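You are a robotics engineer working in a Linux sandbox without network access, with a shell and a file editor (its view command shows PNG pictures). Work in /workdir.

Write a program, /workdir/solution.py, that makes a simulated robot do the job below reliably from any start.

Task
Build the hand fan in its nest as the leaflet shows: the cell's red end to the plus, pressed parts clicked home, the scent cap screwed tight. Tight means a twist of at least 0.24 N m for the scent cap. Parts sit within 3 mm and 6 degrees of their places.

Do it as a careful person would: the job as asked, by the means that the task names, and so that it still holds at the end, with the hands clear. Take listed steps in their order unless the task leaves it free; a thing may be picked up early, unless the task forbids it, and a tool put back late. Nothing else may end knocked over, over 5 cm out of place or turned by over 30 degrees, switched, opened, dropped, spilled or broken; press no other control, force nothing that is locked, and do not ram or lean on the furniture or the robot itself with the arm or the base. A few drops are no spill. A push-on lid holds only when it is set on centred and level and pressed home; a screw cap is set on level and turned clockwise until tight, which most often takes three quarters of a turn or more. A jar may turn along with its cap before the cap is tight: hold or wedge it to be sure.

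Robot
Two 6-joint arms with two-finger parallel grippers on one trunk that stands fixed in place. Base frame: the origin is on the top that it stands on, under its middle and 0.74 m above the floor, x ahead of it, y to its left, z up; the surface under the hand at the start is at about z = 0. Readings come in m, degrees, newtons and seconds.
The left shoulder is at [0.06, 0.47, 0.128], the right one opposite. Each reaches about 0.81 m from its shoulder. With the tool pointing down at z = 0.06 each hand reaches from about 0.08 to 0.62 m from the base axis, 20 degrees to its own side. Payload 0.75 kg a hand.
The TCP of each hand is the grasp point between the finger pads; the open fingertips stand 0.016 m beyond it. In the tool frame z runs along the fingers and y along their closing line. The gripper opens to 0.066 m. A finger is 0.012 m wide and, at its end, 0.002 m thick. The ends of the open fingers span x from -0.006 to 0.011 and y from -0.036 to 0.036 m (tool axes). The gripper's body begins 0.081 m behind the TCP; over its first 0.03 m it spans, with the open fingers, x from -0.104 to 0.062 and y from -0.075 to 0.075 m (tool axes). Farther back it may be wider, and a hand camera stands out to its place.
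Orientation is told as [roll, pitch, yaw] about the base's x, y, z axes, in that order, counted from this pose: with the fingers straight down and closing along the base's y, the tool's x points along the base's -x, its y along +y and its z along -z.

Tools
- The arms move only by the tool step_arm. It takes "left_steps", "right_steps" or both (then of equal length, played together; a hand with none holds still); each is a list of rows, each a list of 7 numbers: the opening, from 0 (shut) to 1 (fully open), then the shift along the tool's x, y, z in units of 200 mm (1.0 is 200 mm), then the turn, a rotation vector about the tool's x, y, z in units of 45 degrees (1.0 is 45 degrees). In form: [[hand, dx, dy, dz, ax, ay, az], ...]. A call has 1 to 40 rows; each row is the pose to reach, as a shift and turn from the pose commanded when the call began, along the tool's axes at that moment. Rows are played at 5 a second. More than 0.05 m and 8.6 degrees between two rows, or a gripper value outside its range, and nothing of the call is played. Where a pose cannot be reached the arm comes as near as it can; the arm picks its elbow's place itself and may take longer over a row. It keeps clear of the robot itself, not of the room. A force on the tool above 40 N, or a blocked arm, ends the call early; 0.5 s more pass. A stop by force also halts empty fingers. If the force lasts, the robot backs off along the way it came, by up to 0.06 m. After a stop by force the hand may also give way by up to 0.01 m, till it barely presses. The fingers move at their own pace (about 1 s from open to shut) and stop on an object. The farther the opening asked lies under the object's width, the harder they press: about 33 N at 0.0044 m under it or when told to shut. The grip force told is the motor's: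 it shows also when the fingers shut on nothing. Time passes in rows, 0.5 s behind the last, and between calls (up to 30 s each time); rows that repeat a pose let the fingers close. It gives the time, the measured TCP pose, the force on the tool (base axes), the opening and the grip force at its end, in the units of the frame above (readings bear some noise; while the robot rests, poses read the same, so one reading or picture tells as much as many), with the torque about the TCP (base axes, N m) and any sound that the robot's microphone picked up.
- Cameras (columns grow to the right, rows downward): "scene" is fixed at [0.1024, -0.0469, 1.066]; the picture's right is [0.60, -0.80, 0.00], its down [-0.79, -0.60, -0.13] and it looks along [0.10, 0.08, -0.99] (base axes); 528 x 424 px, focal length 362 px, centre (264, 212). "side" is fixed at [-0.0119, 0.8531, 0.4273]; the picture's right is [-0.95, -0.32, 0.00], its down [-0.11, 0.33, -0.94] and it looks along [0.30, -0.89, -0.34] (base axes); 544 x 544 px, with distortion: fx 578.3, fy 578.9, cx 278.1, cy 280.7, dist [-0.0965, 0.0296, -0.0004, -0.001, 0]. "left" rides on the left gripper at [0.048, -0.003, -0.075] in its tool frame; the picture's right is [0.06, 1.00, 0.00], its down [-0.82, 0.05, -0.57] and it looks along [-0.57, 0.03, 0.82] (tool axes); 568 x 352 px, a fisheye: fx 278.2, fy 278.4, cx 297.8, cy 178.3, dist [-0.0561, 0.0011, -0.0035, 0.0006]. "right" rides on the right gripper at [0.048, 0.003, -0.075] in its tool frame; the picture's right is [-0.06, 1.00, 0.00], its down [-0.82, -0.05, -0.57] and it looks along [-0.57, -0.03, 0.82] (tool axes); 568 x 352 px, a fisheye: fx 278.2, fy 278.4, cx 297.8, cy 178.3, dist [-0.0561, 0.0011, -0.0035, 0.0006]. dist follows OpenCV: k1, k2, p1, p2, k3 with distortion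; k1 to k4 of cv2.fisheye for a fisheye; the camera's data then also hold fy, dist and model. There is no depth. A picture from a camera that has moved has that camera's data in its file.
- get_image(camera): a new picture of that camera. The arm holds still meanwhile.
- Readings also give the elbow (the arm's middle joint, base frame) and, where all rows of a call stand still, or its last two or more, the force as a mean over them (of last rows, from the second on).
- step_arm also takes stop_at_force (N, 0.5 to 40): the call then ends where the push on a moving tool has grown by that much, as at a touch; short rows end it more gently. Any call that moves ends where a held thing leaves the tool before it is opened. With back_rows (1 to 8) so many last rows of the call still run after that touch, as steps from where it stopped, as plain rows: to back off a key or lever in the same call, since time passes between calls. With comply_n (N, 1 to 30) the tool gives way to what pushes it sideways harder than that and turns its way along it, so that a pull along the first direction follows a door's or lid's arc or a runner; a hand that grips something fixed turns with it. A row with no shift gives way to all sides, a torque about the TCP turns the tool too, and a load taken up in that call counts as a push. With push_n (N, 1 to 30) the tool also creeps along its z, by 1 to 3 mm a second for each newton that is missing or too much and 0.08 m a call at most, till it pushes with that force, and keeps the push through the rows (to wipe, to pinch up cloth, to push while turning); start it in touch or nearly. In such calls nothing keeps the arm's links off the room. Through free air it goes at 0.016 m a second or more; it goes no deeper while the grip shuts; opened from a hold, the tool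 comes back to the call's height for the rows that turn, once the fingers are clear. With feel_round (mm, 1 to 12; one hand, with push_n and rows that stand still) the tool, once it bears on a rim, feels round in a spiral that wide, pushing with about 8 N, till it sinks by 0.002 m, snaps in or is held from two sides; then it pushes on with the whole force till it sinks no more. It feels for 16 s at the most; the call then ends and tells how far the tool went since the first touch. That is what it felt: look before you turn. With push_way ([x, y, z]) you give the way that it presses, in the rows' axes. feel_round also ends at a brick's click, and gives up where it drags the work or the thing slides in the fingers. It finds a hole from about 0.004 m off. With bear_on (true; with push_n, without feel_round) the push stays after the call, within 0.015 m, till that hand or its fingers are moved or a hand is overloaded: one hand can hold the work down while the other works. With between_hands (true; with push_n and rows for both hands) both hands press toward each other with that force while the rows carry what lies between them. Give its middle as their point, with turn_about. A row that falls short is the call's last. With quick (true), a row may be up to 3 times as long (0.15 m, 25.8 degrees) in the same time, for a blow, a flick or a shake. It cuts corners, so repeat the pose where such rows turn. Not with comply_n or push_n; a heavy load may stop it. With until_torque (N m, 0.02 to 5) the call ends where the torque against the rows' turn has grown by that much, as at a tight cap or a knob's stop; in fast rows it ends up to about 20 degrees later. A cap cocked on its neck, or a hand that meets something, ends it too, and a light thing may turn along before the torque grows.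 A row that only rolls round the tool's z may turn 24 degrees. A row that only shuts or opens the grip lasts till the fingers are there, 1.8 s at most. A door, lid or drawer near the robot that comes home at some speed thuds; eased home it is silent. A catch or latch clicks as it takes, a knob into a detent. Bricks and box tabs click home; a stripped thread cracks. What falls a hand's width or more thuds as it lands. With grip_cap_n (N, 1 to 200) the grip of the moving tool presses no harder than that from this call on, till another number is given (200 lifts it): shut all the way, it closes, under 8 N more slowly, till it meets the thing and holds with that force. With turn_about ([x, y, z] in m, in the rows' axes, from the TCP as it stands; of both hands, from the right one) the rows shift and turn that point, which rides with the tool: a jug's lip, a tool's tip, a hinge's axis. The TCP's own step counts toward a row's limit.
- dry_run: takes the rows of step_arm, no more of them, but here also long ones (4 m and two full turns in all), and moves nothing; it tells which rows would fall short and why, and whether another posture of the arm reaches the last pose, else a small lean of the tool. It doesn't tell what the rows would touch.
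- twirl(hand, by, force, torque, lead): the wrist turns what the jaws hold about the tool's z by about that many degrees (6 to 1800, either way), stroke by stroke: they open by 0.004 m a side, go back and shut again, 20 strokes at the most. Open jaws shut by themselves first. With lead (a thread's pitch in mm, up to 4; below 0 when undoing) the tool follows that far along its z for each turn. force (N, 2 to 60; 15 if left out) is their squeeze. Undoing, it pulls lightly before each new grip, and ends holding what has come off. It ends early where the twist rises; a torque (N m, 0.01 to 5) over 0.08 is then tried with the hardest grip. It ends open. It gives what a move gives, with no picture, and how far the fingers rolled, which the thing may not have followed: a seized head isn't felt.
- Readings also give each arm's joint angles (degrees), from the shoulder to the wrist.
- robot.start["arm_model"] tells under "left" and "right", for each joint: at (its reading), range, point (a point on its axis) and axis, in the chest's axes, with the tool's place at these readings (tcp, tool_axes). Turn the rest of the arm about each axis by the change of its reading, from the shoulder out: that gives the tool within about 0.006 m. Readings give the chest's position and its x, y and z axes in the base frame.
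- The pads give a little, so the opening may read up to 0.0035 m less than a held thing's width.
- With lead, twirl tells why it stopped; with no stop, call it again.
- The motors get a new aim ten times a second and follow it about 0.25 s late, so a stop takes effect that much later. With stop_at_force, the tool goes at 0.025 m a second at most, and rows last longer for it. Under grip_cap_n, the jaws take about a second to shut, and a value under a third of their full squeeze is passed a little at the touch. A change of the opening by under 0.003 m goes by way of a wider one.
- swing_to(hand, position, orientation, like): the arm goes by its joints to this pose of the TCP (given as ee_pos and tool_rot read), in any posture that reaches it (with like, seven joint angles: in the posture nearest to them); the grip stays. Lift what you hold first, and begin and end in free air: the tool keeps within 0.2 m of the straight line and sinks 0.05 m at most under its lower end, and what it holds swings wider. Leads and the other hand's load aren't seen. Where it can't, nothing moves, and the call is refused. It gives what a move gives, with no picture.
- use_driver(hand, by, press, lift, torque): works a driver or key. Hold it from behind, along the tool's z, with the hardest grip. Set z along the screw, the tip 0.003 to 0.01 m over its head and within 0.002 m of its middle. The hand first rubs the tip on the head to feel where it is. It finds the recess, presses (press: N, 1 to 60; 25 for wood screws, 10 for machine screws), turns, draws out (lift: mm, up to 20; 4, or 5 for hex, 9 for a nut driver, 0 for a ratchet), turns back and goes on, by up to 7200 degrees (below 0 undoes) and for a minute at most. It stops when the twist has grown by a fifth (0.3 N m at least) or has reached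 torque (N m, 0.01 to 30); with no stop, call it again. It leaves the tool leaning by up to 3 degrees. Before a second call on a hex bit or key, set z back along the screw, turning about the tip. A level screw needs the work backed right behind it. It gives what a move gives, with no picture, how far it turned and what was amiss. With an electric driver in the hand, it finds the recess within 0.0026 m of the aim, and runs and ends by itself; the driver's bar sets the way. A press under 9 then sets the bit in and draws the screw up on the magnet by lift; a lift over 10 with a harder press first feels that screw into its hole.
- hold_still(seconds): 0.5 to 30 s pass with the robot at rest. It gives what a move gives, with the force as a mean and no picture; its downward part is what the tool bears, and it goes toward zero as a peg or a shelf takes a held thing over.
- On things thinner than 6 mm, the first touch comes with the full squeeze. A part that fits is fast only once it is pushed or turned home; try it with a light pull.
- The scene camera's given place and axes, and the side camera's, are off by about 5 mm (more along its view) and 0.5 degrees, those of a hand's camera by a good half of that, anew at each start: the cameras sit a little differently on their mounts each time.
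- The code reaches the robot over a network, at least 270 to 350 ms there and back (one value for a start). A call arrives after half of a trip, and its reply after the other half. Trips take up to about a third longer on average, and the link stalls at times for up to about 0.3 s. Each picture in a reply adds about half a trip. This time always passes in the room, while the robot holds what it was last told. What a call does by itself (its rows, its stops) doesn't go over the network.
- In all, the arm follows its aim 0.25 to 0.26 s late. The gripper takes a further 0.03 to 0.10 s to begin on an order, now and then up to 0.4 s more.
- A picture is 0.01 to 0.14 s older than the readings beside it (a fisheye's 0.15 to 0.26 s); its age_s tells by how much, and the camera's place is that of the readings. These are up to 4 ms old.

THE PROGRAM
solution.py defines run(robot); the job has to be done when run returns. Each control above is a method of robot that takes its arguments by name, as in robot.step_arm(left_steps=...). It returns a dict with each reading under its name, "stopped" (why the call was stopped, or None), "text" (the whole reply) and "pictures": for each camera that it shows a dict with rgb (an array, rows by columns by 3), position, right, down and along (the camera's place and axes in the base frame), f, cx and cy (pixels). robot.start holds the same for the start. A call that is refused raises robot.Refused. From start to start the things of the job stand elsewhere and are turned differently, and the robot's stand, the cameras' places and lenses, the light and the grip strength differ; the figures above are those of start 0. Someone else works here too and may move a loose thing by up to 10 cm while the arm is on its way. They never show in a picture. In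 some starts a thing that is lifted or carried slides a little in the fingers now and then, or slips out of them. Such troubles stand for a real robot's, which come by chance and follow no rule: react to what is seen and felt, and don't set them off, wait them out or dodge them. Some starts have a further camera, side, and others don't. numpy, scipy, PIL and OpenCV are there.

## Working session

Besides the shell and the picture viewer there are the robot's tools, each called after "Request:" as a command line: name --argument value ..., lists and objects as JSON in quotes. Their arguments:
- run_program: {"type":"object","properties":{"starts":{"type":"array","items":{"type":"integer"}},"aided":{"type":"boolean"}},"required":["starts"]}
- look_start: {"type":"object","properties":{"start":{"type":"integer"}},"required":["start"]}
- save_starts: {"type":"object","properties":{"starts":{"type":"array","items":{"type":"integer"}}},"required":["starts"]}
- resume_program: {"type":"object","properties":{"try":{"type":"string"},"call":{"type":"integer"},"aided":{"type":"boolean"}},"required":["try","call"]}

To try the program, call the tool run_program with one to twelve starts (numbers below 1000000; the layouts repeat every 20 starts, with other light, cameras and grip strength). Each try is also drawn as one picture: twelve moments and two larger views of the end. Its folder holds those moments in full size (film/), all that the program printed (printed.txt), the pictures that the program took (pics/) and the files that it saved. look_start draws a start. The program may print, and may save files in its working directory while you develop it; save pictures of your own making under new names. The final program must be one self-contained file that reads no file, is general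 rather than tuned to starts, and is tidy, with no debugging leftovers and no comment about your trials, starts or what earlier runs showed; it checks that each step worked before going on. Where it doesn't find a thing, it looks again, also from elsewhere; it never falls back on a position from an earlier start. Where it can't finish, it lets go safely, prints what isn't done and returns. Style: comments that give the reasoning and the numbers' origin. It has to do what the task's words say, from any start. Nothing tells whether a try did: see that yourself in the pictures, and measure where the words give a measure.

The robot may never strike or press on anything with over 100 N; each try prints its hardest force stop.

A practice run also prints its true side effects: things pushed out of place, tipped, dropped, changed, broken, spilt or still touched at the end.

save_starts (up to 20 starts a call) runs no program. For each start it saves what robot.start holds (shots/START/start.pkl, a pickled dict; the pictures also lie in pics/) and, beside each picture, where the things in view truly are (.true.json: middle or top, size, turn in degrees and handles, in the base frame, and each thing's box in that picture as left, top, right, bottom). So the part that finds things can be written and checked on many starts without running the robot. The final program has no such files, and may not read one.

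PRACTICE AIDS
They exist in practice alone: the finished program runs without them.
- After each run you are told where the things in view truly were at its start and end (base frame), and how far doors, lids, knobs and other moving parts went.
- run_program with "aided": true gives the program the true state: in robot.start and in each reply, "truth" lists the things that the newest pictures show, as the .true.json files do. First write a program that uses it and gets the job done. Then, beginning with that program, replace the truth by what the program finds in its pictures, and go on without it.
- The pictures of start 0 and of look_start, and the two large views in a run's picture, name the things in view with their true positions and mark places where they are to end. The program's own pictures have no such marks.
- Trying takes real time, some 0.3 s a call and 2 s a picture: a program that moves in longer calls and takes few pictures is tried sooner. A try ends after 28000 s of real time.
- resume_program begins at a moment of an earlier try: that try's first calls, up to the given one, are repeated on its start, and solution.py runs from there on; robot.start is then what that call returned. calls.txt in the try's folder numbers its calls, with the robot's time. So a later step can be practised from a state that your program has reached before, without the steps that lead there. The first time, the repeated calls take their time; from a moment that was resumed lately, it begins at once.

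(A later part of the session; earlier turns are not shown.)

Request:
run_program --starts '[151,156,157,158,159,160,161,162,163,164,165,166]'

```text
start 151: the program ran to its end; ended at 980 s after 730 calls; force stops 0; side effects: none; picture: runs/066_start151/film.png
truly, at the start (base frame, m): front shell middle [0.272, 0.038, 0.017], turned -86.0 degrees; power key middle [0.299, 0.216, 0.006], turned 131.0 degrees; speed board middle [0.092, 0.101, 0.014], turned -153.0 degrees; scent pad middle [0.349, -0.367, 0.005], turned -68.0 degrees; motor middle [0.409, 0.24, 0.014], turned 99.0 degrees; five-blade impeller middle [0.126, 0.213, 0.008], turned 112.0 degrees; short cell middle [0.077, -0.095, 0.009], turned 132.0 degrees; handle cover middle [0.326, -0.184, 0.01], turned -82.0 degrees; speed wheel middle [0.087, 0.025, 0.006], turned 130.0 degrees; back grille middle [0.262, -0.332, 0.015], turned -70.0 degrees; scent cap middle [0.117, -0.259, 0.007], turned 151.0 degrees; hand fan leaflet middle [0.489, -0.06, 0.133], turned -90.0 degrees; short cell rest middle [0.22, -0.175, 0.004], turned 0.0 degrees; three-blade propeller middle [0.284, -0.469, 0.01], turned -70.0 degrees; speed knob middle [0.18, -0.5, 0.007], turned -90.0 degrees
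truly, at the end (base frame, m): front shell middle [0.248, -0.06, 0.027], turned -90.0 degrees; power key middle [0.244, -0.06, 0.028], turned -10.0 degrees; speed board middle [0.244, -0.06, 0.049], turned -90.0 degrees; scent pad middle [0.3, -0.061, 0.068], turned -59.0 degrees; motor middle [0.3, -0.06, 0.03], turned 58.0 degrees; five-blade impeller middle [0.3, -0.06, 0.042], turned -179.0 degrees; short cell middle [0.194, -0.06, 0.037], turned -90.0 degrees; handle cover middle [0.211, -0.06, 0.045], turned -90.0 degrees; speed wheel middle [0.244, -0.06, 0.061], turned 130.0 degrees; back grille middle [0.3, -0.06, 0.053], turned -81.0 degrees; scent cap middle [0.3, -0.06, 0.07], turned 107.0 degrees; three-blade propeller middle [0.284, -0.469, 0.01], turned -70.0 degrees; speed knob middle [0.18, -0.5, 0.007], turned -90.0 degrees; battery lid middle [0.175, -0.585, 0.009], turned -88.0 degrees; back guard middle [0.315, -0.645, 0.022], turned -90.0 degrees; long cell middle [0.195, -0.695, 0.013], turned -90.0 degrees
The scent cap has taken a twist of 0.30 N m.
The fan is built.

start 156: the program ran to its end; ended at 1234 s after 902 calls; force stops 0; side effects: none; picture: runs/066_start156/film.png
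truly, at the start (base frame, m): front shell middle [0.331, 0.041, 0.017], turned -21.0 degrees; power key middle [0.304, -0.23, 0.006], turned 112.0 degrees; speed board middle [0.454, 0.165, 0.014], turned 165.0 degrees; scent pad middle [0.467, -0.311, 0.005], turned -22.0 degrees; motor middle [0.459, 0.048, 0.014], turned -146.0 degrees; five-blade impeller middle [0.494, 0.251, 0.008], turned -115.0 degrees; short cell middle [0.268, -0.347, 0.009], turned 22.0 degrees; handle cover middle [0.465, -0.22, 0.01], turned 1.0 degrees; speed wheel middle [0.345, -0.326, 0.006], turned 114.0 degrees; back grille middle [0.476, -0.393, 0.015], turned 178.0 degrees; scent cap middle [0.21, -0.143, 0.007], turned -158.0 degrees; short cell rest middle [0.37, -0.225, 0.004], turned 0.0 degrees; hand fan leaflet middle [0.633, -0.099, 0.133], turned -89.0 degrees; three-blade propeller middle [0.434, -0.519, 0.01], turned -70.0 degrees; speed knob middle [0.33, -0.55, 0.007], turned -90.0 degrees
truly, at the end (base frame, m): front shell middle [0.397, -0.11, 0.027], turned -90.0 degrees; power key middle [0.394, -0.11, 0.028], turned 101.0 degrees; speed board middle [0.393, -0.11, 0.049], turned -90.0 degrees; scent pad middle [0.449, -0.11, 0.068], turned -30.0 degrees; motor middle [0.449, -0.11, 0.03], turned 179.0 degrees; five-blade impeller middle [0.45, -0.11, 0.042], turned 135.0 degrees; short cell middle [0.343, -0.11, 0.037], turned -91.0 degrees; handle cover middle [0.36, -0.11, 0.045], turned -90.0 degrees; speed wheel middle [0.393, -0.11, 0.061], turned 133.0 degrees; back grille middle [0.449, -0.11, 0.053], turned 127.0 degrees; scent cap middle [0.449, -0.11, 0.07], turned 158.0 degrees; speed knob middle [0.33, -0.55, 0.007], turned -90.0 degrees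; three-blade propeller middle [0.434, -0.519, 0.01], turned -70.0 degrees; battery lid middle [0.325, -0.635, 0.009], turned -88.0 degrees; short cell rest middle [0.37, -0.225, 0.004], turned 0.0 degrees; long cell middle [0.305, -0.745, 0.013], turned -90.0 degrees
fitting the power key: it is no longer where it was
The scent cap has taken a twist of 0.32 N m.
The fan is built.

start 157: the program ran to its end; ended at 1181 s after 898 calls; force stops 0; side effects: none; picture: runs/066_start157/film.png
truly, at the start (base frame, m): front shell middle [0.308, 0.052, 0.017], turned -93.0 degrees; power key middle [0.261, 0.153, 0.006], turned -51.0 degrees; speed board middle [0.178, 0.093, 0.014], turned -43.0 degrees; scent pad middle [0.263, -0.377, 0.005], turned 125.0 degrees; motor middle [0.46, 0.173, 0.014], turned 29.0 degrees; five-blade impeller middle [0.318, 0.227, 0.008], turned 97.0 degrees; short cell middle [0.299, -0.246, 0.009], turned -123.0 degrees; handle cover middle [0.417, -0.156, 0.01], turned -79.0 degrees; speed wheel middle [0.199, -0.083, 0.006], turned 9.0 degrees; back grille middle [0.088, -0.189, 0.015], turned 7.0 degrees; scent cap middle [0.221, -0.249, 0.007], turned -30.0 degrees; short cell rest middle [0.32, -0.175, 0.004], turned 0.0 degrees; hand fan leaflet middle [0.589, -0.06, 0.133], turned -90.0 degrees; three-blade propeller middle [0.384, -0.469, 0.01], turned -70.0 degrees; speed knob middle [0.28, -0.5, 0.007], turned -90.0 degrees; battery lid middle [0.275, -0.585, 0.009], turned -88.0 degrees
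truly, at the end (base frame, m): front shell middle [0.347, -0.06, 0.027], turned -90.0 degrees; power key middle [0.343, -0.06, 0.028], turned -126.0 degrees; speed board middle [0.343, -0.059, 0.049], turned -90.0 degrees; scent pad middle [0.399, -0.059, 0.068], turned 6.0 degrees; five-blade impeller middle [0.399, -0.06, 0.042], turned -11.0 degrees; short cell middle [0.293, -0.06, 0.038], turned -90.0 degrees; handle cover middle [0.31, -0.06, 0.045], turned -90.0 degrees; speed wheel middle [0.343, -0.059, 0.061], turned 8.0 degrees; back grille middle [0.399, -0.059, 0.053], turned -50.0 degrees; scent cap middle [0.399, -0.059, 0.07], turned -14.0 degrees; speed knob middle [0.28, -0.5, 0.007], turned -90.0 degrees; three-blade propeller middle [0.384, -0.469, 0.01], turned -70.0 degrees; battery lid middle [0.275, -0.585, 0.009], turned -88.0 degrees; long cell middle [0.255, -0.695, 0.013], turned -90.0 degrees; long cell middle [0.295, -0.695, 0.013], turned -90.0 degrees; back guard middle [0.415, -0.645, 0.022], turned -90.0 degrees
The scent cap has taken a twist of 0.29 N m.
The fan is built.

start 158: the program ran to its end; ended at 1142 s after 867 calls; force stops 0; side effects: none; picture: runs/066_start158/film.png
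truly, at the start (base frame, m): front shell middle [0.293, -0.006, 0.017], turned -85.0 degrees; power key middle [0.409, -0.054, 0.006], turned -76.0 degrees; speed board middle [0.376, 0.072, 0.014], turned 107.0 degrees; scent pad middle [0.11, -0.331, 0.005], turned -26.0 degrees; motor middle [0.305, 0.087, 0.014], turned 91.0 degrees; five-blade impeller middle [0.136, 0.013, 0.008], turned -81.0 degrees; short cell middle [0.137, -0.122, 0.009], turned 90.0 degrees; handle cover middle [0.437, -0.407, 0.01], turned 89.0 degrees; speed wheel middle [0.181, -0.218, 0.006], turned -94.0 degrees; back grille middle [0.319, -0.366, 0.015], turned -6.0 degrees; scent cap middle [0.21, -0.446, 0.007], turned 70.0 degrees; short cell rest middle [0.27, -0.225, 0.004], turned 0.0 degrees; three-blade propeller middle [0.334, -0.519, 0.01], turned -70.0 degrees; hand fan leaflet middle [0.536, -0.143, 0.133], turned -91.0 degrees; speed knob middle [0.23, -0.55, 0.007], turned -90.0 degrees; battery lid middle [0.225, -0.635, 0.009], turned -88.0 degrees
truly, at the end (base frame, m): front shell middle [0.297, -0.11, 0.027], turned -90.0 degrees; power key middle [0.293, -0.11, 0.028], turned -124.0 degrees; speed board middle [0.293, -0.11, 0.049], turned -89.0 degrees; scent pad middle [0.349, -0.11, 0.068], turned -71.0 degrees; motor middle [0.349, -0.11, 0.03], turned 70.0 degrees; five-blade impeller middle [0.349, -0.11, 0.042], turned -115.0 degrees; short cell middle [0.243, -0.11, 0.037], turned -90.0 degrees; handle cover middle [0.26, -0.11, 0.045], turned -90.0 degrees; speed wheel middle [0.293, -0.11, 0.061], turned -113.0 degrees; back grille middle [0.349, -0.11, 0.053], turned -17.0 degrees; scent cap middle [0.349, -0.11, 0.07], turned 79.0 degrees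; three-blade propeller middle [0.334, -0.519, 0.01], turned -70.0 degrees; speed knob middle [0.23, -0.55, 0.007], turned -90.0 degrees; battery lid middle [0.225, -0.635, 0.009], turned -88.0 degrees; short cell rest middle [0.27, -0.225, 0.004], turned 0.0 degrees; back guard middle [0.365, -0.695, 0.022], turned -90.0 degrees
The scent cap has taken a twist of 0.29 N m.
The fan is built.

start 159: the program ran to its end; ended at 1127 s after 838 calls; force stops 0; side effects: none; picture: runs/066_start159/film.png
truly, at the start (base frame, m): front shell middle [0.227, 0.171, 0.017], turned -60.0 degrees; power key middle [0.384, 0.361, 0.006], turned -100.0 degrees; speed board middle [0.245, 0.371, 0.014], turned -101.0 degrees; scent pad middle [0.218, -0.011, 0.005], turned 130.0 degrees; motor middle [0.08, 0.186, 0.014], turned 94.0 degrees; five-blade impeller middle [0.486, 0.358, 0.008], turned 88.0 degrees; short cell middle [0.145, -0.258, 0.009], turned -47.0 degrees; handle cover middle [0.37, -0.022, 0.01], turned -61.0 degrees; speed wheel middle [0.213, -0.138, 0.006], turned 82.0 degrees; back grille middle [0.123, 0.014, 0.015], turned 157.0 degrees; scent cap middle [0.123, -0.134, 0.007], turned -2.0 degrees; short cell rest middle [0.27, -0.025, 0.004], turned 0.0 degrees; hand fan leaflet middle [0.542, 0.091, 0.133], turned -91.0 degrees; three-blade propeller middle [0.334, -0.319, 0.01], turned -70.0 degrees; speed knob middle [0.23, -0.35, 0.007], turned -90.0 degrees
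truly, at the end (base frame, m): front shell middle [0.298, 0.09, 0.027], turned -90.0 degrees; power key middle [0.295, 0.09, 0.028], turned -79.0 degrees; speed board middle [0.295, 0.09, 0.049], turned -89.0 degrees; motor middle [0.351, 0.09, 0.03], turned 116.0 degrees; five-blade impeller middle [0.351, 0.089, 0.042], turned 29.0 degrees; short cell middle [0.245, 0.09, 0.038], turned -90.0 degrees; handle cover middle [0.262, 0.09, 0.045], turned -90.0 degrees; speed wheel middle [0.295, 0.09, 0.061], turned 86.0 degrees; back grille middle [0.351, 0.09, 0.053], turned 140.0 degrees; scent cap middle [0.351, 0.09, 0.07], turned 100.0 degrees; battery lid middle [0.225, -0.435, 0.009], turned -88.0 degrees; speed knob middle [0.23, -0.35, 0.007], turned -90.0 degrees; long cell middle [0.245, -0.545, 0.013], turned -90.0 degrees; long cell middle [0.205, -0.545, 0.013], turned -90.0 degrees; long cell rest middle [0.225, -0.545, 0.004], turned -90.0 degrees; back guard middle [0.365, -0.495, 0.022], turned -90.0 degrees
The scent cap has taken a twist of 0.38 N m.
The fan is built.

start 160: the program ran to its end; ended at 989 s after 765 calls; force stops 0; side effects: none; picture: runs/066_start160/film.png
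truly, at the start (base frame, m): front shell middle [0.235, 0.301, 0.017], turned -147.0 degrees; power key middle [0.28, -0.138, 0.006], turned 158.0 degrees; speed board middle [0.262, 0.021, 0.014], turned 163.0 degrees; scent pad middle [0.358, -0.074, 0.005], turned -142.0 degrees; motor middle [0.423, 0.172, 0.014], turned -49.0 degrees; five-blade impeller middle [0.371, 0.265, 0.008], turned 64.0 degrees; short cell middle [0.322, 0.146, 0.009], turned -118.0 degrees; handle cover middle [0.468, -0.125, 0.01], turned -81.0 degrees; speed wheel middle [0.232, -0.316, 0.006], turned -128.0 degrees; back grille middle [0.474, -0.227, 0.015], turned -76.0 degrees; scent cap middle [0.316, -0.191, 0.007], turned 106.0 degrees; short cell rest middle [0.37, -0.125, 0.004], turned 0.0 degrees; hand fan leaflet middle [0.639, -0.01, 0.133], turned -90.0 degrees; three-blade propeller middle [0.434, -0.419, 0.01], turned -70.0 degrees; speed knob middle [0.33, -0.45, 0.007], turned -90.0 degrees
truly, at the end (base frame, m): front shell middle [0.397, -0.01, 0.027], turned -90.0 degrees; power key middle [0.393, -0.011, 0.028], turned 101.0 degrees; speed board middle [0.393, -0.011, 0.049], turned -89.0 degrees; scent pad middle [0.449, -0.01, 0.068], turned 147.0 degrees; motor middle [0.45, -0.01, 0.03], turned -70.0 degrees; five-blade impeller middle [0.45, -0.011, 0.042], turned 29.0 degrees; short cell middle [0.344, -0.01, 0.037], turned -91.0 degrees; handle cover middle [0.361, -0.01, 0.045], turned -90.0 degrees; speed wheel middle [0.393, -0.011, 0.061], turned -29.0 degrees; back grille middle [0.45, -0.01, 0.053], turned -28.0 degrees; scent cap middle [0.45, -0.01, 0.07], turned 81.0 degrees; speed knob middle [0.33, -0.45, 0.007], turned -90.0 degrees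; battery lid middle [0.325, -0.535, 0.009], turned -88.0 degrees; three-blade propeller middle [0.434, -0.419, 0.01], turned -70.0 degrees; long cell middle [0.305, -0.645, 0.013], turned -90.0 degrees; long cell middle [0.345, -0.645, 0.013], turned -90.0 degrees
The scent cap has taken a twist of 0.33 N m.
The fan is built.

start 161: the program ran to its end; ended at 1446 s after 1004 calls; force stops 0; side effects: none; picture: runs/066_start161/film.png
truly, at the start (base frame, m): front shell middle [0.172, 0.059, 0.017], turned 35.0 degrees; power key middle [0.331, 0.295, 0.006], turned 113.0 degrees; speed board middle [0.556, 0.313, 0.014], turned 162.0 degrees; scent pad middle [0.387, -0.026, 0.005], turned 76.0 degrees; motor middle [0.177, 0.337, 0.014], turned -144.0 degrees; five-blade impeller middle [0.361, 0.217, 0.008], turned -165.0 degrees; short cell middle [0.38, 0.146, 0.009], turned 80.0 degrees; handle cover middle [0.399, -0.168, 0.01], turned 155.0 degrees; speed wheel middle [0.286, -0.292, 0.006], turned 178.0 degrees; back grille middle [0.511, -0.237, 0.015], turned 172.0 degrees; scent cap middle [0.231, -0.169, 0.007], turned 1.0 degrees; short cell rest middle [0.32, -0.075, 0.004], turned 0.0 degrees; hand fan leaflet middle [0.56, 0.047, 0.133], turned -92.0 degrees; three-blade propeller middle [0.384, -0.369, 0.01], turned -70.0 degrees; speed knob middle [0.28, -0.4, 0.007], turned -90.0 degrees
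truly, at the end (base frame, m): front shell middle [0.348, 0.041, 0.027], turned -90.0 degrees; power key middle [0.344, 0.041, 0.028], turned 134.0 degrees; speed board middle [0.344, 0.041, 0.049], turned -90.0 degrees; scent pad middle [0.401, 0.041, 0.068], turned 3.0 degrees; motor middle [0.401, 0.041, 0.03], turned -84.0 degrees; five-blade impeller middle [0.4, 0.042, 0.042], turned -173.0 degrees; short cell middle [0.295, 0.04, 0.037], turned -90.0 degrees; handle cover middle [0.312, 0.041, 0.045], turned -90.0 degrees; speed wheel middle [0.344, 0.041, 0.061], turned -163.0 degrees; back grille middle [0.401, 0.041, 0.053], turned 130.0 degrees; scent cap middle [0.401, 0.041, 0.07], turned -20.0 degrees; battery lid middle [0.275, -0.485, 0.009], turned -88.0 degrees; speed knob middle [0.28, -0.4, 0.007], turned -90.0 degrees; long cell middle [0.255, -0.595, 0.013], turned -90.0 degrees; three-blade propeller middle [0.384, -0.369, 0.01], turned -70.0 degrees; long cell middle [0.295, -0.595, 0.013], turned -90.0 degrees
The scent cap has taken a twist of 0.29 N m.
The fan is built.

start 162: the program ran to its end; ended at 1127 s after 843 calls; force stops 0; side effects: none; picture: runs/066_start162/film.png
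truly, at the start (base frame, m): front shell middle [0.226, 0.117, 0.017], turned 86.0 degrees; power key middle [0.419, 0.239, 0.006], turned 18.0 degrees; speed board middle [0.551, 0.345, 0.014], turned 132.0 degrees; scent pad middle [0.255, -0.17, 0.005], turned 171.0 degrees; motor middle [0.349, 0.354, 0.014], turned 16.0 degrees; five-blade impeller middle [0.277, 0.242, 0.008], turned -115.0 degrees; short cell middle [0.206, -0.127, 0.009], turned -132.0 degrees; handle cover middle [0.266, -0.226, 0.01], turned -78.0 degrees; speed wheel middle [0.358, -0.031, 0.006], turned 10.0 degrees; back grille middle [0.389, -0.215, 0.015], turned 23.0 degrees; scent cap middle [0.453, -0.067, 0.007], turned 175.0 degrees; short cell rest middle [0.277, -0.077, 0.004], turned -13.0 degrees; hand fan leaflet middle [0.589, 0.043, 0.133], turned -89.0 degrees; three-blade propeller middle [0.384, -0.369, 0.01], turned -70.0 degrees; speed knob middle [0.28, -0.4, 0.007], turned -90.0 degrees
truly, at the end (base frame, m): front shell middle [0.348, 0.041, 0.027], turned -90.0 degrees; power key middle [0.345, 0.041, 0.028], turned 56.0 degrees; speed board middle [0.345, 0.041, 0.049], turned -90.0 degrees; scent pad middle [0.4, 0.041, 0.068], turned 176.0 degrees; motor middle [0.401, 0.041, 0.03], turned -84.0 degrees; five-blade impeller middle [0.4, 0.041, 0.042], turned -125.0 degrees; short cell middle [0.295, 0.04, 0.038], turned -89.0 degrees; handle cover middle [0.312, 0.04, 0.045], turned -90.0 degrees; speed wheel middle [0.345, 0.041, 0.061], turned -49.0 degrees; back grille middle [0.401, 0.041, 0.053], turned -13.0 degrees; scent cap middle [0.401, 0.041, 0.07], turned -153.0 degrees; battery lid middle [0.275, -0.485, 0.009], turned -88.0 degrees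; speed knob middle [0.28, -0.4, 0.007], turned -90.0 degrees; three-blade propeller middle [0.384, -0.369, 0.01], turned -70.0 degrees; long cell middle [0.255, -0.595, 0.013], turned -90.0 degrees; long cell middle [0.295, -0.595, 0.013], turned -90.0 degrees
The scent cap has taken a twist of 0.31 N m.
The fan is built.

start 163: the program ran to its end; ended at 1201 s after 884 calls; force stops 0; side effects: none; picture: runs/066_start163/film.png
truly, at the start (base frame, m): front shell middle [0.368, 0.062, 0.017], turned 99.0 degrees; power key middle [0.414, 0.272, 0.006], turned -163.0 degrees; speed board middle [0.528, 0.278, 0.014], turned 168.0 degrees; scent pad middle [0.346, -0.342, 0.005], turned -172.0 degrees; motor middle [0.219, 0.115, 0.014], turned -177.0 degrees; five-blade impeller middle [0.341, 0.179, 0.008], turned 79.0 degrees; short cell middle [0.254, -0.354, 0.009], turned -84.0 degrees; handle cover middle [0.237, -0.18, 0.01], turned 44.0 degrees; speed wheel middle [0.34, -0.288, 0.006], turned -92.0 degrees; back grille middle [0.508, -0.332, 0.015], turned 32.0 degrees; scent cap middle [0.462, -0.146, 0.007], turned 56.0 degrees; short cell rest middle [0.37, -0.175, 0.004], turned 0.0 degrees; hand fan leaflet middle [0.634, -0.049, 0.133], turned -91.0 degrees; three-blade propeller middle [0.434, -0.469, 0.01], turned -70.0 degrees; speed knob middle [0.33, -0.5, 0.007], turned -90.0 degrees
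truly, at the end (base frame, m): front shell middle [0.397, -0.06, 0.027], turned -90.0 degrees; power key middle [0.393, -0.06, 0.028], turned 101.0 degrees; speed board middle [0.393, -0.06, 0.049], turned -89.0 degrees; scent pad middle [0.449, -0.059, 0.068], turned 177.0 degrees; motor middle [0.449, -0.059, 0.03], turned 161.0 degrees; five-blade impeller middle [0.45, -0.06, 0.042], turned 50.0 degrees; short cell middle [0.343, -0.06, 0.037], turned -90.0 degrees; handle cover middle [0.36, -0.06, 0.045], turned -90.0 degrees; speed wheel middle [0.393, -0.06, 0.061], turned -7.0 degrees; back grille middle [0.449, -0.059, 0.053], turned -3.0 degrees; scent cap middle [0.449, -0.059, 0.07], turned 31.0 degrees; speed knob middle [0.33, -0.5, 0.007], turned -90.0 degrees; battery lid middle [0.325, -0.585, 0.009], turned -88.0 degrees; three-blade propeller middle [0.434, -0.469, 0.01], turned -70.0 degrees; long cell middle [0.305, -0.695, 0.013], turned -90.0 degrees; long cell middle [0.345, -0.695, 0.013], turned -90.0 degrees
The scent cap has taken a twist of 0.27 N m.
The fan is built.

start 164: the program ran to its end; ended at 1179 s after 852 calls; force stops 0; side effects: none; picture: runs/066_start164/film.png
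truly, at the start (base frame, m): front shell middle [0.395, 0.095, 0.017], turned -75.0 degrees; power key middle [0.26, 0.136, 0.006], turned 166.0 degrees; speed board middle [0.587, 0.236, 0.014], turned 156.0 degrees; scent pad middle [0.292, -0.167, 0.005], turned 30.0 degrees; motor middle [0.479, -0.137, 0.014], turned -86.0 degrees; five-blade impeller middle [0.468, 0.277, 0.008], turned -43.0 degrees; short cell middle [0.242, -0.105, 0.009], turned 11.0 degrees; handle cover middle [0.485, -0.23, 0.01], turned 30.0 degrees; speed wheel middle [0.238, -0.347, 0.006], turned -103.0 degrees; back grille middle [0.371, -0.313, 0.015], turned -129.0 degrees; scent cap middle [0.558, -0.374, 0.007], turned 52.0 degrees; short cell rest middle [0.37, -0.175, 0.004], turned 0.0 degrees; hand fan leaflet middle [0.639, -0.06, 0.133], turned -90.0 degrees; three-blade propeller middle [0.434, -0.469, 0.01], turned -70.0 degrees; speed knob middle [0.33, -0.5, 0.007], turned -90.0 degrees; battery lid middle [0.325, -0.585, 0.009], turned -88.0 degrees
truly, at the end (base frame, m): front shell middle [0.397, -0.06, 0.027], turned -90.0 degrees; speed board middle [0.393, -0.059, 0.049], turned -90.0 degrees; scent pad middle [0.449, -0.06, 0.068], turned -18.0 degrees; motor middle [0.449, -0.06, 0.03], turned -86.0 degrees; five-blade impeller middle [0.449, -0.059, 0.042], turned -105.0 degrees; handle cover middle [0.36, -0.06, 0.045], turned -90.0 degrees; speed wheel middle [0.393, -0.059, 0.061], turned -144.0 degrees; back grille middle [0.449, -0.06, 0.053], turned -96.0 degrees; scent cap middle [0.449, -0.06, 0.07], turned 62.0 degrees; speed knob middle [0.33, -0.5, 0.007], turned -90.0 degrees; battery lid middle [0.325, -0.585, 0.009], turned -88.0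 degrees; three-blade propeller middle [0.434, -0.469, 0.01], turned -70.0 degrees; long cell middle [0.305, -0.695, 0.013], turned -90.0 degrees; long cell middle [0.345, -0.695, 0.013], turned -90.0 degrees; long cell rest middle [0.325, -0.695, 0.004], turned -90.0 degrees; back guard middle [0.465, -0.645, 0.022], turned -90.0 degrees
The scent cap has taken a twist of 0.35 N m.
The fan is built.

start 165: the program ran to its end; ended at 1034 s after 749 calls; force stops 0; side effects: none; picture: runs/066_start165/film.png
truly, at the start (base frame, m): front shell middle [0.381, 0.114, 0.017], turned -102.0 degrees; power key middle [0.467, 0.021, 0.006], turned -104.0 degrees; speed board middle [0.305, 0.357, 0.014], turned 100.0 degrees; scent pad middle [0.259, -0.302, 0.005], turned 49.0 degrees; motor middle [0.402, 0.207, 0.014], turned -141.0 degrees; five-blade impeller middle [0.309, 0.23, 0.008], turned 0.0 degrees; short cell middle [0.387, -0.23, 0.009], turned 35.0 degrees; handle cover middle [0.416, -0.136, 0.01], turned -106.0 degrees; speed wheel middle [0.174, -0.069, 0.006], turned 170.0 degrees; back grille middle [0.263, -0.225, 0.015], turned -94.0 degrees; scent cap middle [0.164, -0.235, 0.007], turned 109.0 degrees; short cell rest middle [0.32, -0.125, 0.004], turned 0.0 degrees; hand fan leaflet middle [0.591, -0.002, 0.133], turned -90.0 degrees; three-blade propeller middle [0.384, -0.419, 0.01], turned -70.0 degrees; speed knob middle [0.28, -0.45, 0.007], turned -90.0 degrees
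truly, at the end (base frame, m): front shell middle [0.348, -0.009, 0.027], turned -90.0 degrees; power key middle [0.344, -0.009, 0.028], turned 119.0 degrees; speed board middle [0.344, -0.009, 0.049], turned -90.0 degrees; scent pad middle [0.4, -0.009, 0.068], turned -23.0 degrees; motor middle [0.401, -0.009, 0.03], turned -162.0 degrees; five-blade impeller middle [0.4, -0.01, 0.042], turned -21.0 degrees; short cell middle [0.295, -0.01, 0.037], turned -90.0 degrees; handle cover middle [0.312, -0.01, 0.045], turned -90.0 degrees; speed wheel middle [0.344, -0.009, 0.061], turned 149.0 degrees; back grille middle [0.401, -0.009, 0.053], turned -118.0 degrees; scent cap middle [0.401, -0.009, 0.07], turned 1.0 degrees; speed knob middle [0.28, -0.45, 0.007], turned -90.0 degrees; battery lid middle [0.275, -0.535, 0.009], turned -88.0 degrees; three-blade propeller middle [0.384, -0.419, 0.01], turned -70.0 degrees; long cell middle [0.255, -0.645, 0.013], turned -90.0 degrees; long cell middle [0.295, -0.645, 0.013], turned -90.0 degrees
The scent cap has taken a twist of 0.36 N m.
The fan is built.

start 166: the program ran to its end; ended at 1252 s after 930 calls; force stops 0; side effects: none; picture: runs/066_start166/film.png
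truly, at the start (base frame, m): front shell middle [0.255, 0.176, 0.017], turned -87.0 degrees; power key middle [0.268, 0.006, 0.006], turned -6.0 degrees; speed board middle [0.1, 0.146, 0.014], turned -95.0 degrees; scent pad middle [0.38, -0.077, 0.005], turned -125.0 degrees; motor middle [0.434, 0.285, 0.014], turned -21.0 degrees; five-blade impeller middle [0.362, 0.351, 0.008], turned 72.0 degrees; short cell middle [0.342, -0.148, 0.009], turned -23.0 degrees; handle cover middle [0.419, -0.016, 0.01], turned 86.0 degrees; speed wheel middle [0.277, -0.191, 0.006], turned 162.0 degrees; back grille middle [0.199, -0.048, 0.015], turned -95.0 degrees; scent cap middle [0.283, -0.099, 0.007], turned 43.0 degrees; short cell rest middle [0.32, -0.025, 0.004], turned 0.0 degrees; hand fan leaflet middle [0.589, 0.105, 0.133], turned -89.0 degrees; three-blade propeller middle [0.384, -0.319, 0.01], turned -70.0 degrees; speed knob middle [0.28, -0.35, 0.007], turned -90.0 degrees; battery lid middle [0.275, -0.435, 0.009], turned -88.0 degrees
truly, at the end (base frame, m): front shell middle [0.348, 0.09, 0.027], turned -90.0 degrees; power key middle [0.344, 0.09, 0.028], turned 54.0 degrees; speed board middle [0.345, 0.09, 0.049], turned -90.0 degrees; scent pad middle [0.4, 0.09, 0.068], turned -47.0 degrees; motor middle [0.401, 0.09, 0.03], turned -20.0 degrees; five-blade impeller middle [0.401, 0.09, 0.042], turned 49.0 degrees; short cell middle [0.295, 0.09, 0.037], turned -90.0 degrees; handle cover middle [0.312, 0.09, 0.045], turned -90.0 degrees; speed wheel middle [0.345, 0.09, 0.061], turned 162.0 degrees; back grille middle [0.401, 0.09, 0.053], turned 21.0 degrees; scent cap middle [0.401, 0.09, 0.07], turned 119.0 degrees; battery lid middle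 [0.275, -0.435, 0.009], turned -88.0 degrees; long cell middle [0.255, -0.545, 0.013], turned -90.0 degrees; speed knob middle [0.28, -0.35, 0.007], turned -90.0 degrees; long cell middle [0.295, -0.545, 0.013], turned -90.0 degrees; long cell rest middle [0.275, -0.545, 0.004], turned -90.0 degrees
The scent cap has taken a twist of 0.35 N m.
The fan is built.
```

```bash
cd /workdir; ls runs/066_start151; for d in runs/066_*; do echo $d $(grep -c peck $d/notes.txt) pops $(grep -c "pop" $d/notes.txt) $(grep '!!' $d/notes.txt | cut -c1-100); grep "stroke" $d/notes.txt | cut -c1-60 | tr '\n' ';'; echo; done; cat dev/h.py
```

```text
calls.txt
film
film.png
notes.txt
pics
printed.txt
solution.py
state_done-1.pkl
state_done0.pkl
state_done1.pkl
state_done10.pkl
state_done11.pkl
state_done2.pkl
state_done3.pkl
state_done4.pkl
state_done5.pkl
state_done6.pkl
state_done7.pkl
state_done8.pkl
state_done9.pkl
views.pkl
runs/066_start151 11 pops 0
  stroke 0.30 0.05 [] ;  stroke after flick 0.30 0.05 [] ;  stroke after flick 0.30 0.05 [] ;  stroke after flick 0.30 0.05 [] ;
runs/066_start156 12 pops 0 !! fitting the power key it is no longer where it was None
  stroke 0.32 0.07 [] ;
runs/066_start157 14 pops 1
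  stroke 0.28 0.06 [] ;  stroke after flick 0.28 0.06 [] ;  stroke after flick 0.28 0.06 [] ;  stroke after flick 0.29 0.06 [] ;
runs/066_start158 11 pops 0
  stroke 0.29 0.03 [] ;  stroke after flick 0.29 0.03 [] ;  stroke after flick 0.29 0.03 [] ;  stroke after flick 0.29 0.03 [] ;
runs/066_start159 11 pops 0
  stroke 0.30 0.02 [] ;  stroke after flick 0.38 0.02 [] ;
runs/066_start160 11 pops 0
  stroke 0.33 0.05 [] ;
runs/066_start161 11 pops 33
  stroke 0.28 0.04 ['pop', 'snap'] ;  stroke after flick 0.29 0.04 ['pop', 'snap'] ;  stroke after flick 0.29 0.04 ['pop', 'snap'] ;  stroke after flick 0.29 0.04 ['pop', 'snap'] ;
runs/066_start162 11 pops 0
  stroke 0.31 0.07 [] ;
runs/066_start163 11 pops 0
  stroke 0.26 0.04 [] ;  stroke after flick 0.26 0.04 [] ;  stroke after flick 0.26 0.04 [] ;  stroke after flick 0.27 0.04 [] ;
runs/066_start164 11 pops 0
  stroke 0.35 0.08 [] ;
runs/066_start165 11 pops 0
  stroke 0.27 0.06 [] ;  stroke after flick 0.36 0.06 [] ;
runs/066_start166 11 pops 56
  stroke 0.10 0.08 ['pop', 'snap'] ;  stroke 0.06 0.08 ['pop', 'snap'] ;  stroke 0.30 0.08 ['pop', 'snap'] ;  stroke after flick 0.35 0.08 ['pop', 'snap'] ;


import pickle, os, time, traceback
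VIEWS = []; TRUTH = {}; SITE = []
LOG = open('notes.txt', 'w', buffering=1)
def log(*a): print(*a, file=LOG)
class Counting:
    def __init__(s, robot, n=0):
        s._r, s.n, s.start, s.Refused, s.last = robot, n, robot.start, robot.Refused, []
    def __getattr__(s, k):
        f = getattr(s._r, k)
        def g(**kw):
            s.n += 1
            r = f(**kw)
            if k == 'get_image' and 'truth' in r:
                s.last = r['truth']['things'] if isinstance(r['truth'], dict) else r['truth']
                for t in s.last: TRUTH[t["name"]] = t
            extra = [l for l in r.get("text", "").splitlines() if ": " in l and l.split(":")[0].replace("left_","").replace("right_","") not in KNOWN]
            if (extra or r.get("stopped")) and k != "get_image": log("   [%d]" % s.n, k, r.get("stopped"), extra)
            return r
        return g
KNOWN = {"left joints allow a turn about the tool's z of","right joints allow a turn about the tool's z of","time","ee_pos","tool_rot","force","torque","width","grasp_force","joint angles","elbow","chest position","chest axes","mean force"}
def brief(t): return "%s %s y%d t%d" % (t["name"][-6:], np.round(np.array(t["centre"]) * 1000).astype(int), t["yaw"], t["tilt"])
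def truth(arm):
    if not TRUTH: return ""
    arm.robot.get_image(camera=arm.side)
    todo = [p.name for p in SITE[0].parts if not p.fitted][:1] or ["scent cap", "back grille"]
    return [brief(t) for t in arm.robot.last if t["name"] in todo]
def note(name, arm, view, shape, fit, expected):
    VIEWS.append(dict(name=name, side=arm.side, rgb=view.rgb, lens=view.lens.__dict__, usable=np.packbits(view.usable), camera=view.camera, place=fit and fit.place, q=arm.q.copy(), mount=arm.mount, width=arm.width, expected=expected, call=arm.robot.n, truth=arm.robot.last, tool=arm.tool(), load=arm.load and (arm.load[0].name, arm.load[1]), fitted=[p.fitted for p in SITE[0].parts]))
    if fit is None: return
    d = to_twist(inverse(expected) @ view.camera @ fit.place) * [1,1,1,57.3,57.3,57.3]
    todo = [p.name for p in SITE[0].parts if not p.fitted][:1]
    log("  v%d %s %s sup %.2f n %d" % (len(VIEWS)-1, arm.side[0], name, fit.support, fit.count), d, *[brief(t) for t in arm.robot.last if t["name"] in todo and name not in ("nest", "work")])
def checkpoint(site, part, **more):
    tag = part if isinstance(part, str) else "done%d" % site.parts.index(part)
    st = dict(arms=[{k: v for k, v in a.__dict__.items() if k not in ("robot", "reply", "chain", "load", "clicks")} for a in site.arms], loads=[a.load and (site.parts.index(a.load[0]), a.load[1]) for a in site.arms],
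              parts=[(p.place, p.fitted, p.seat) for p in site.parts], nest=site.nest, start={k: v for k, v in site.arms[0].robot.start.items() if k != "pictures"},
              fixtures=[(type(s).__name__, s.__dict__, p) for s, p in site.fixtures + site.clutter], n=site.arms[0].robot.n, more=more, surveys=site.surveys,
              sightings=[(a.side, q, f.__dict__) for a, q, f in site.sightings])
    pickle.dump(st, open("state_%s.pkl" % tag, "wb")); log("== checkpoint", tag, "call", st["n"])
def load(robot, path):
    st = pickle.load(open(path, "rb")); r = Counting(robot, st["n"]); r.start = st["start"]
    site = Site(r)
    for a, d, l in zip(site.arms, st["arms"], st["loads"]): a.__dict__.update(d); a.load = l and (site.parts[l[0]], l[1])
    for p, (place, fitted, seat) in zip(site.parts, st["parts"]): p.place, p.fitted = place, fitted
    site.nest, site.surveys, site.fixtures = st["nest"], st["surveys"], []
    for kind, d, p in st["fixtures"]:
        s = object.__new__(globals()[kind]); s.__dict__.update(d); site.fixtures.append((s, p))
    site.sightings = [(site.arms[side == "right"], q, Fit(**f)) for side, q, f in st["sightings"]]
    return site, st["more"]
_init = Site.__init__
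def _site_init(self, robot): _init(self, robot); SITE[:] = [self]
Site.__init__ = _site_init
job = run
def run(robot):
    np.set_printoptions(suppress=True, linewidth=190, precision=2, legacy="1.25"); t0 = time.process_time()
    try: main(robot)
    except Exception: log(traceback.format_exc()); print("CRASH", traceback.format_exc()[-300:])
    finally: pickle.dump(VIEWS, open("views.pkl", "wb")); log("cpu", time.process_time() - t0)
TRACE = []
_slide = Arm.slide
def _traced(self, goal, force=None):
    try: _slide(self, goal, force)
    finally: TRACE.append((self.robot.n, force, -self.miss(goal), self.force.copy(), np.degrees(self.learnt[:3]).ravel()))
Arm.slide = _traced
def trace(n=8):
    for t in TRACE[-n:]: log("      ~", *t)
SEEN = {}
def watch(site):
    if not TRUTH: return
    r = site.arms[0].robot; r.get_image(camera="scene")
    for t in r.last:
        c = np.array(t["centre"]) * 1000; o = SEEN.get(t["name"]); part = [p for p in site.parts if p.name == t["name"]]
        mine = part and getattr(part[0], "origin", None) is not getattr(part[0], "_seen", None)
        if part: part[0]._seen = part[0].origin
        if o is not None and not mine and "long" not in t["name"] and (np.abs(c - o[0]).max() > 1.5 + 1.5 * bool(part) or abs(t["tilt"] - o[1]) > 2): log("!m", t["name"], o[0], "->", c, "tilt", t["tilt"])
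        SEEN[t["name"]] = c, t["tilt"]
Arm.force = property(lambda s: np.array(s.reply.get(s.side + "_mean force", s.reply[s.side + "_force"])))
Arm.squeeze = property(lambda s: s.reply[s.side + "_grasp_force"])
_take = take_picture
def take_picture(arm):
    v = _take(arm); v.owner = arm; return v
```

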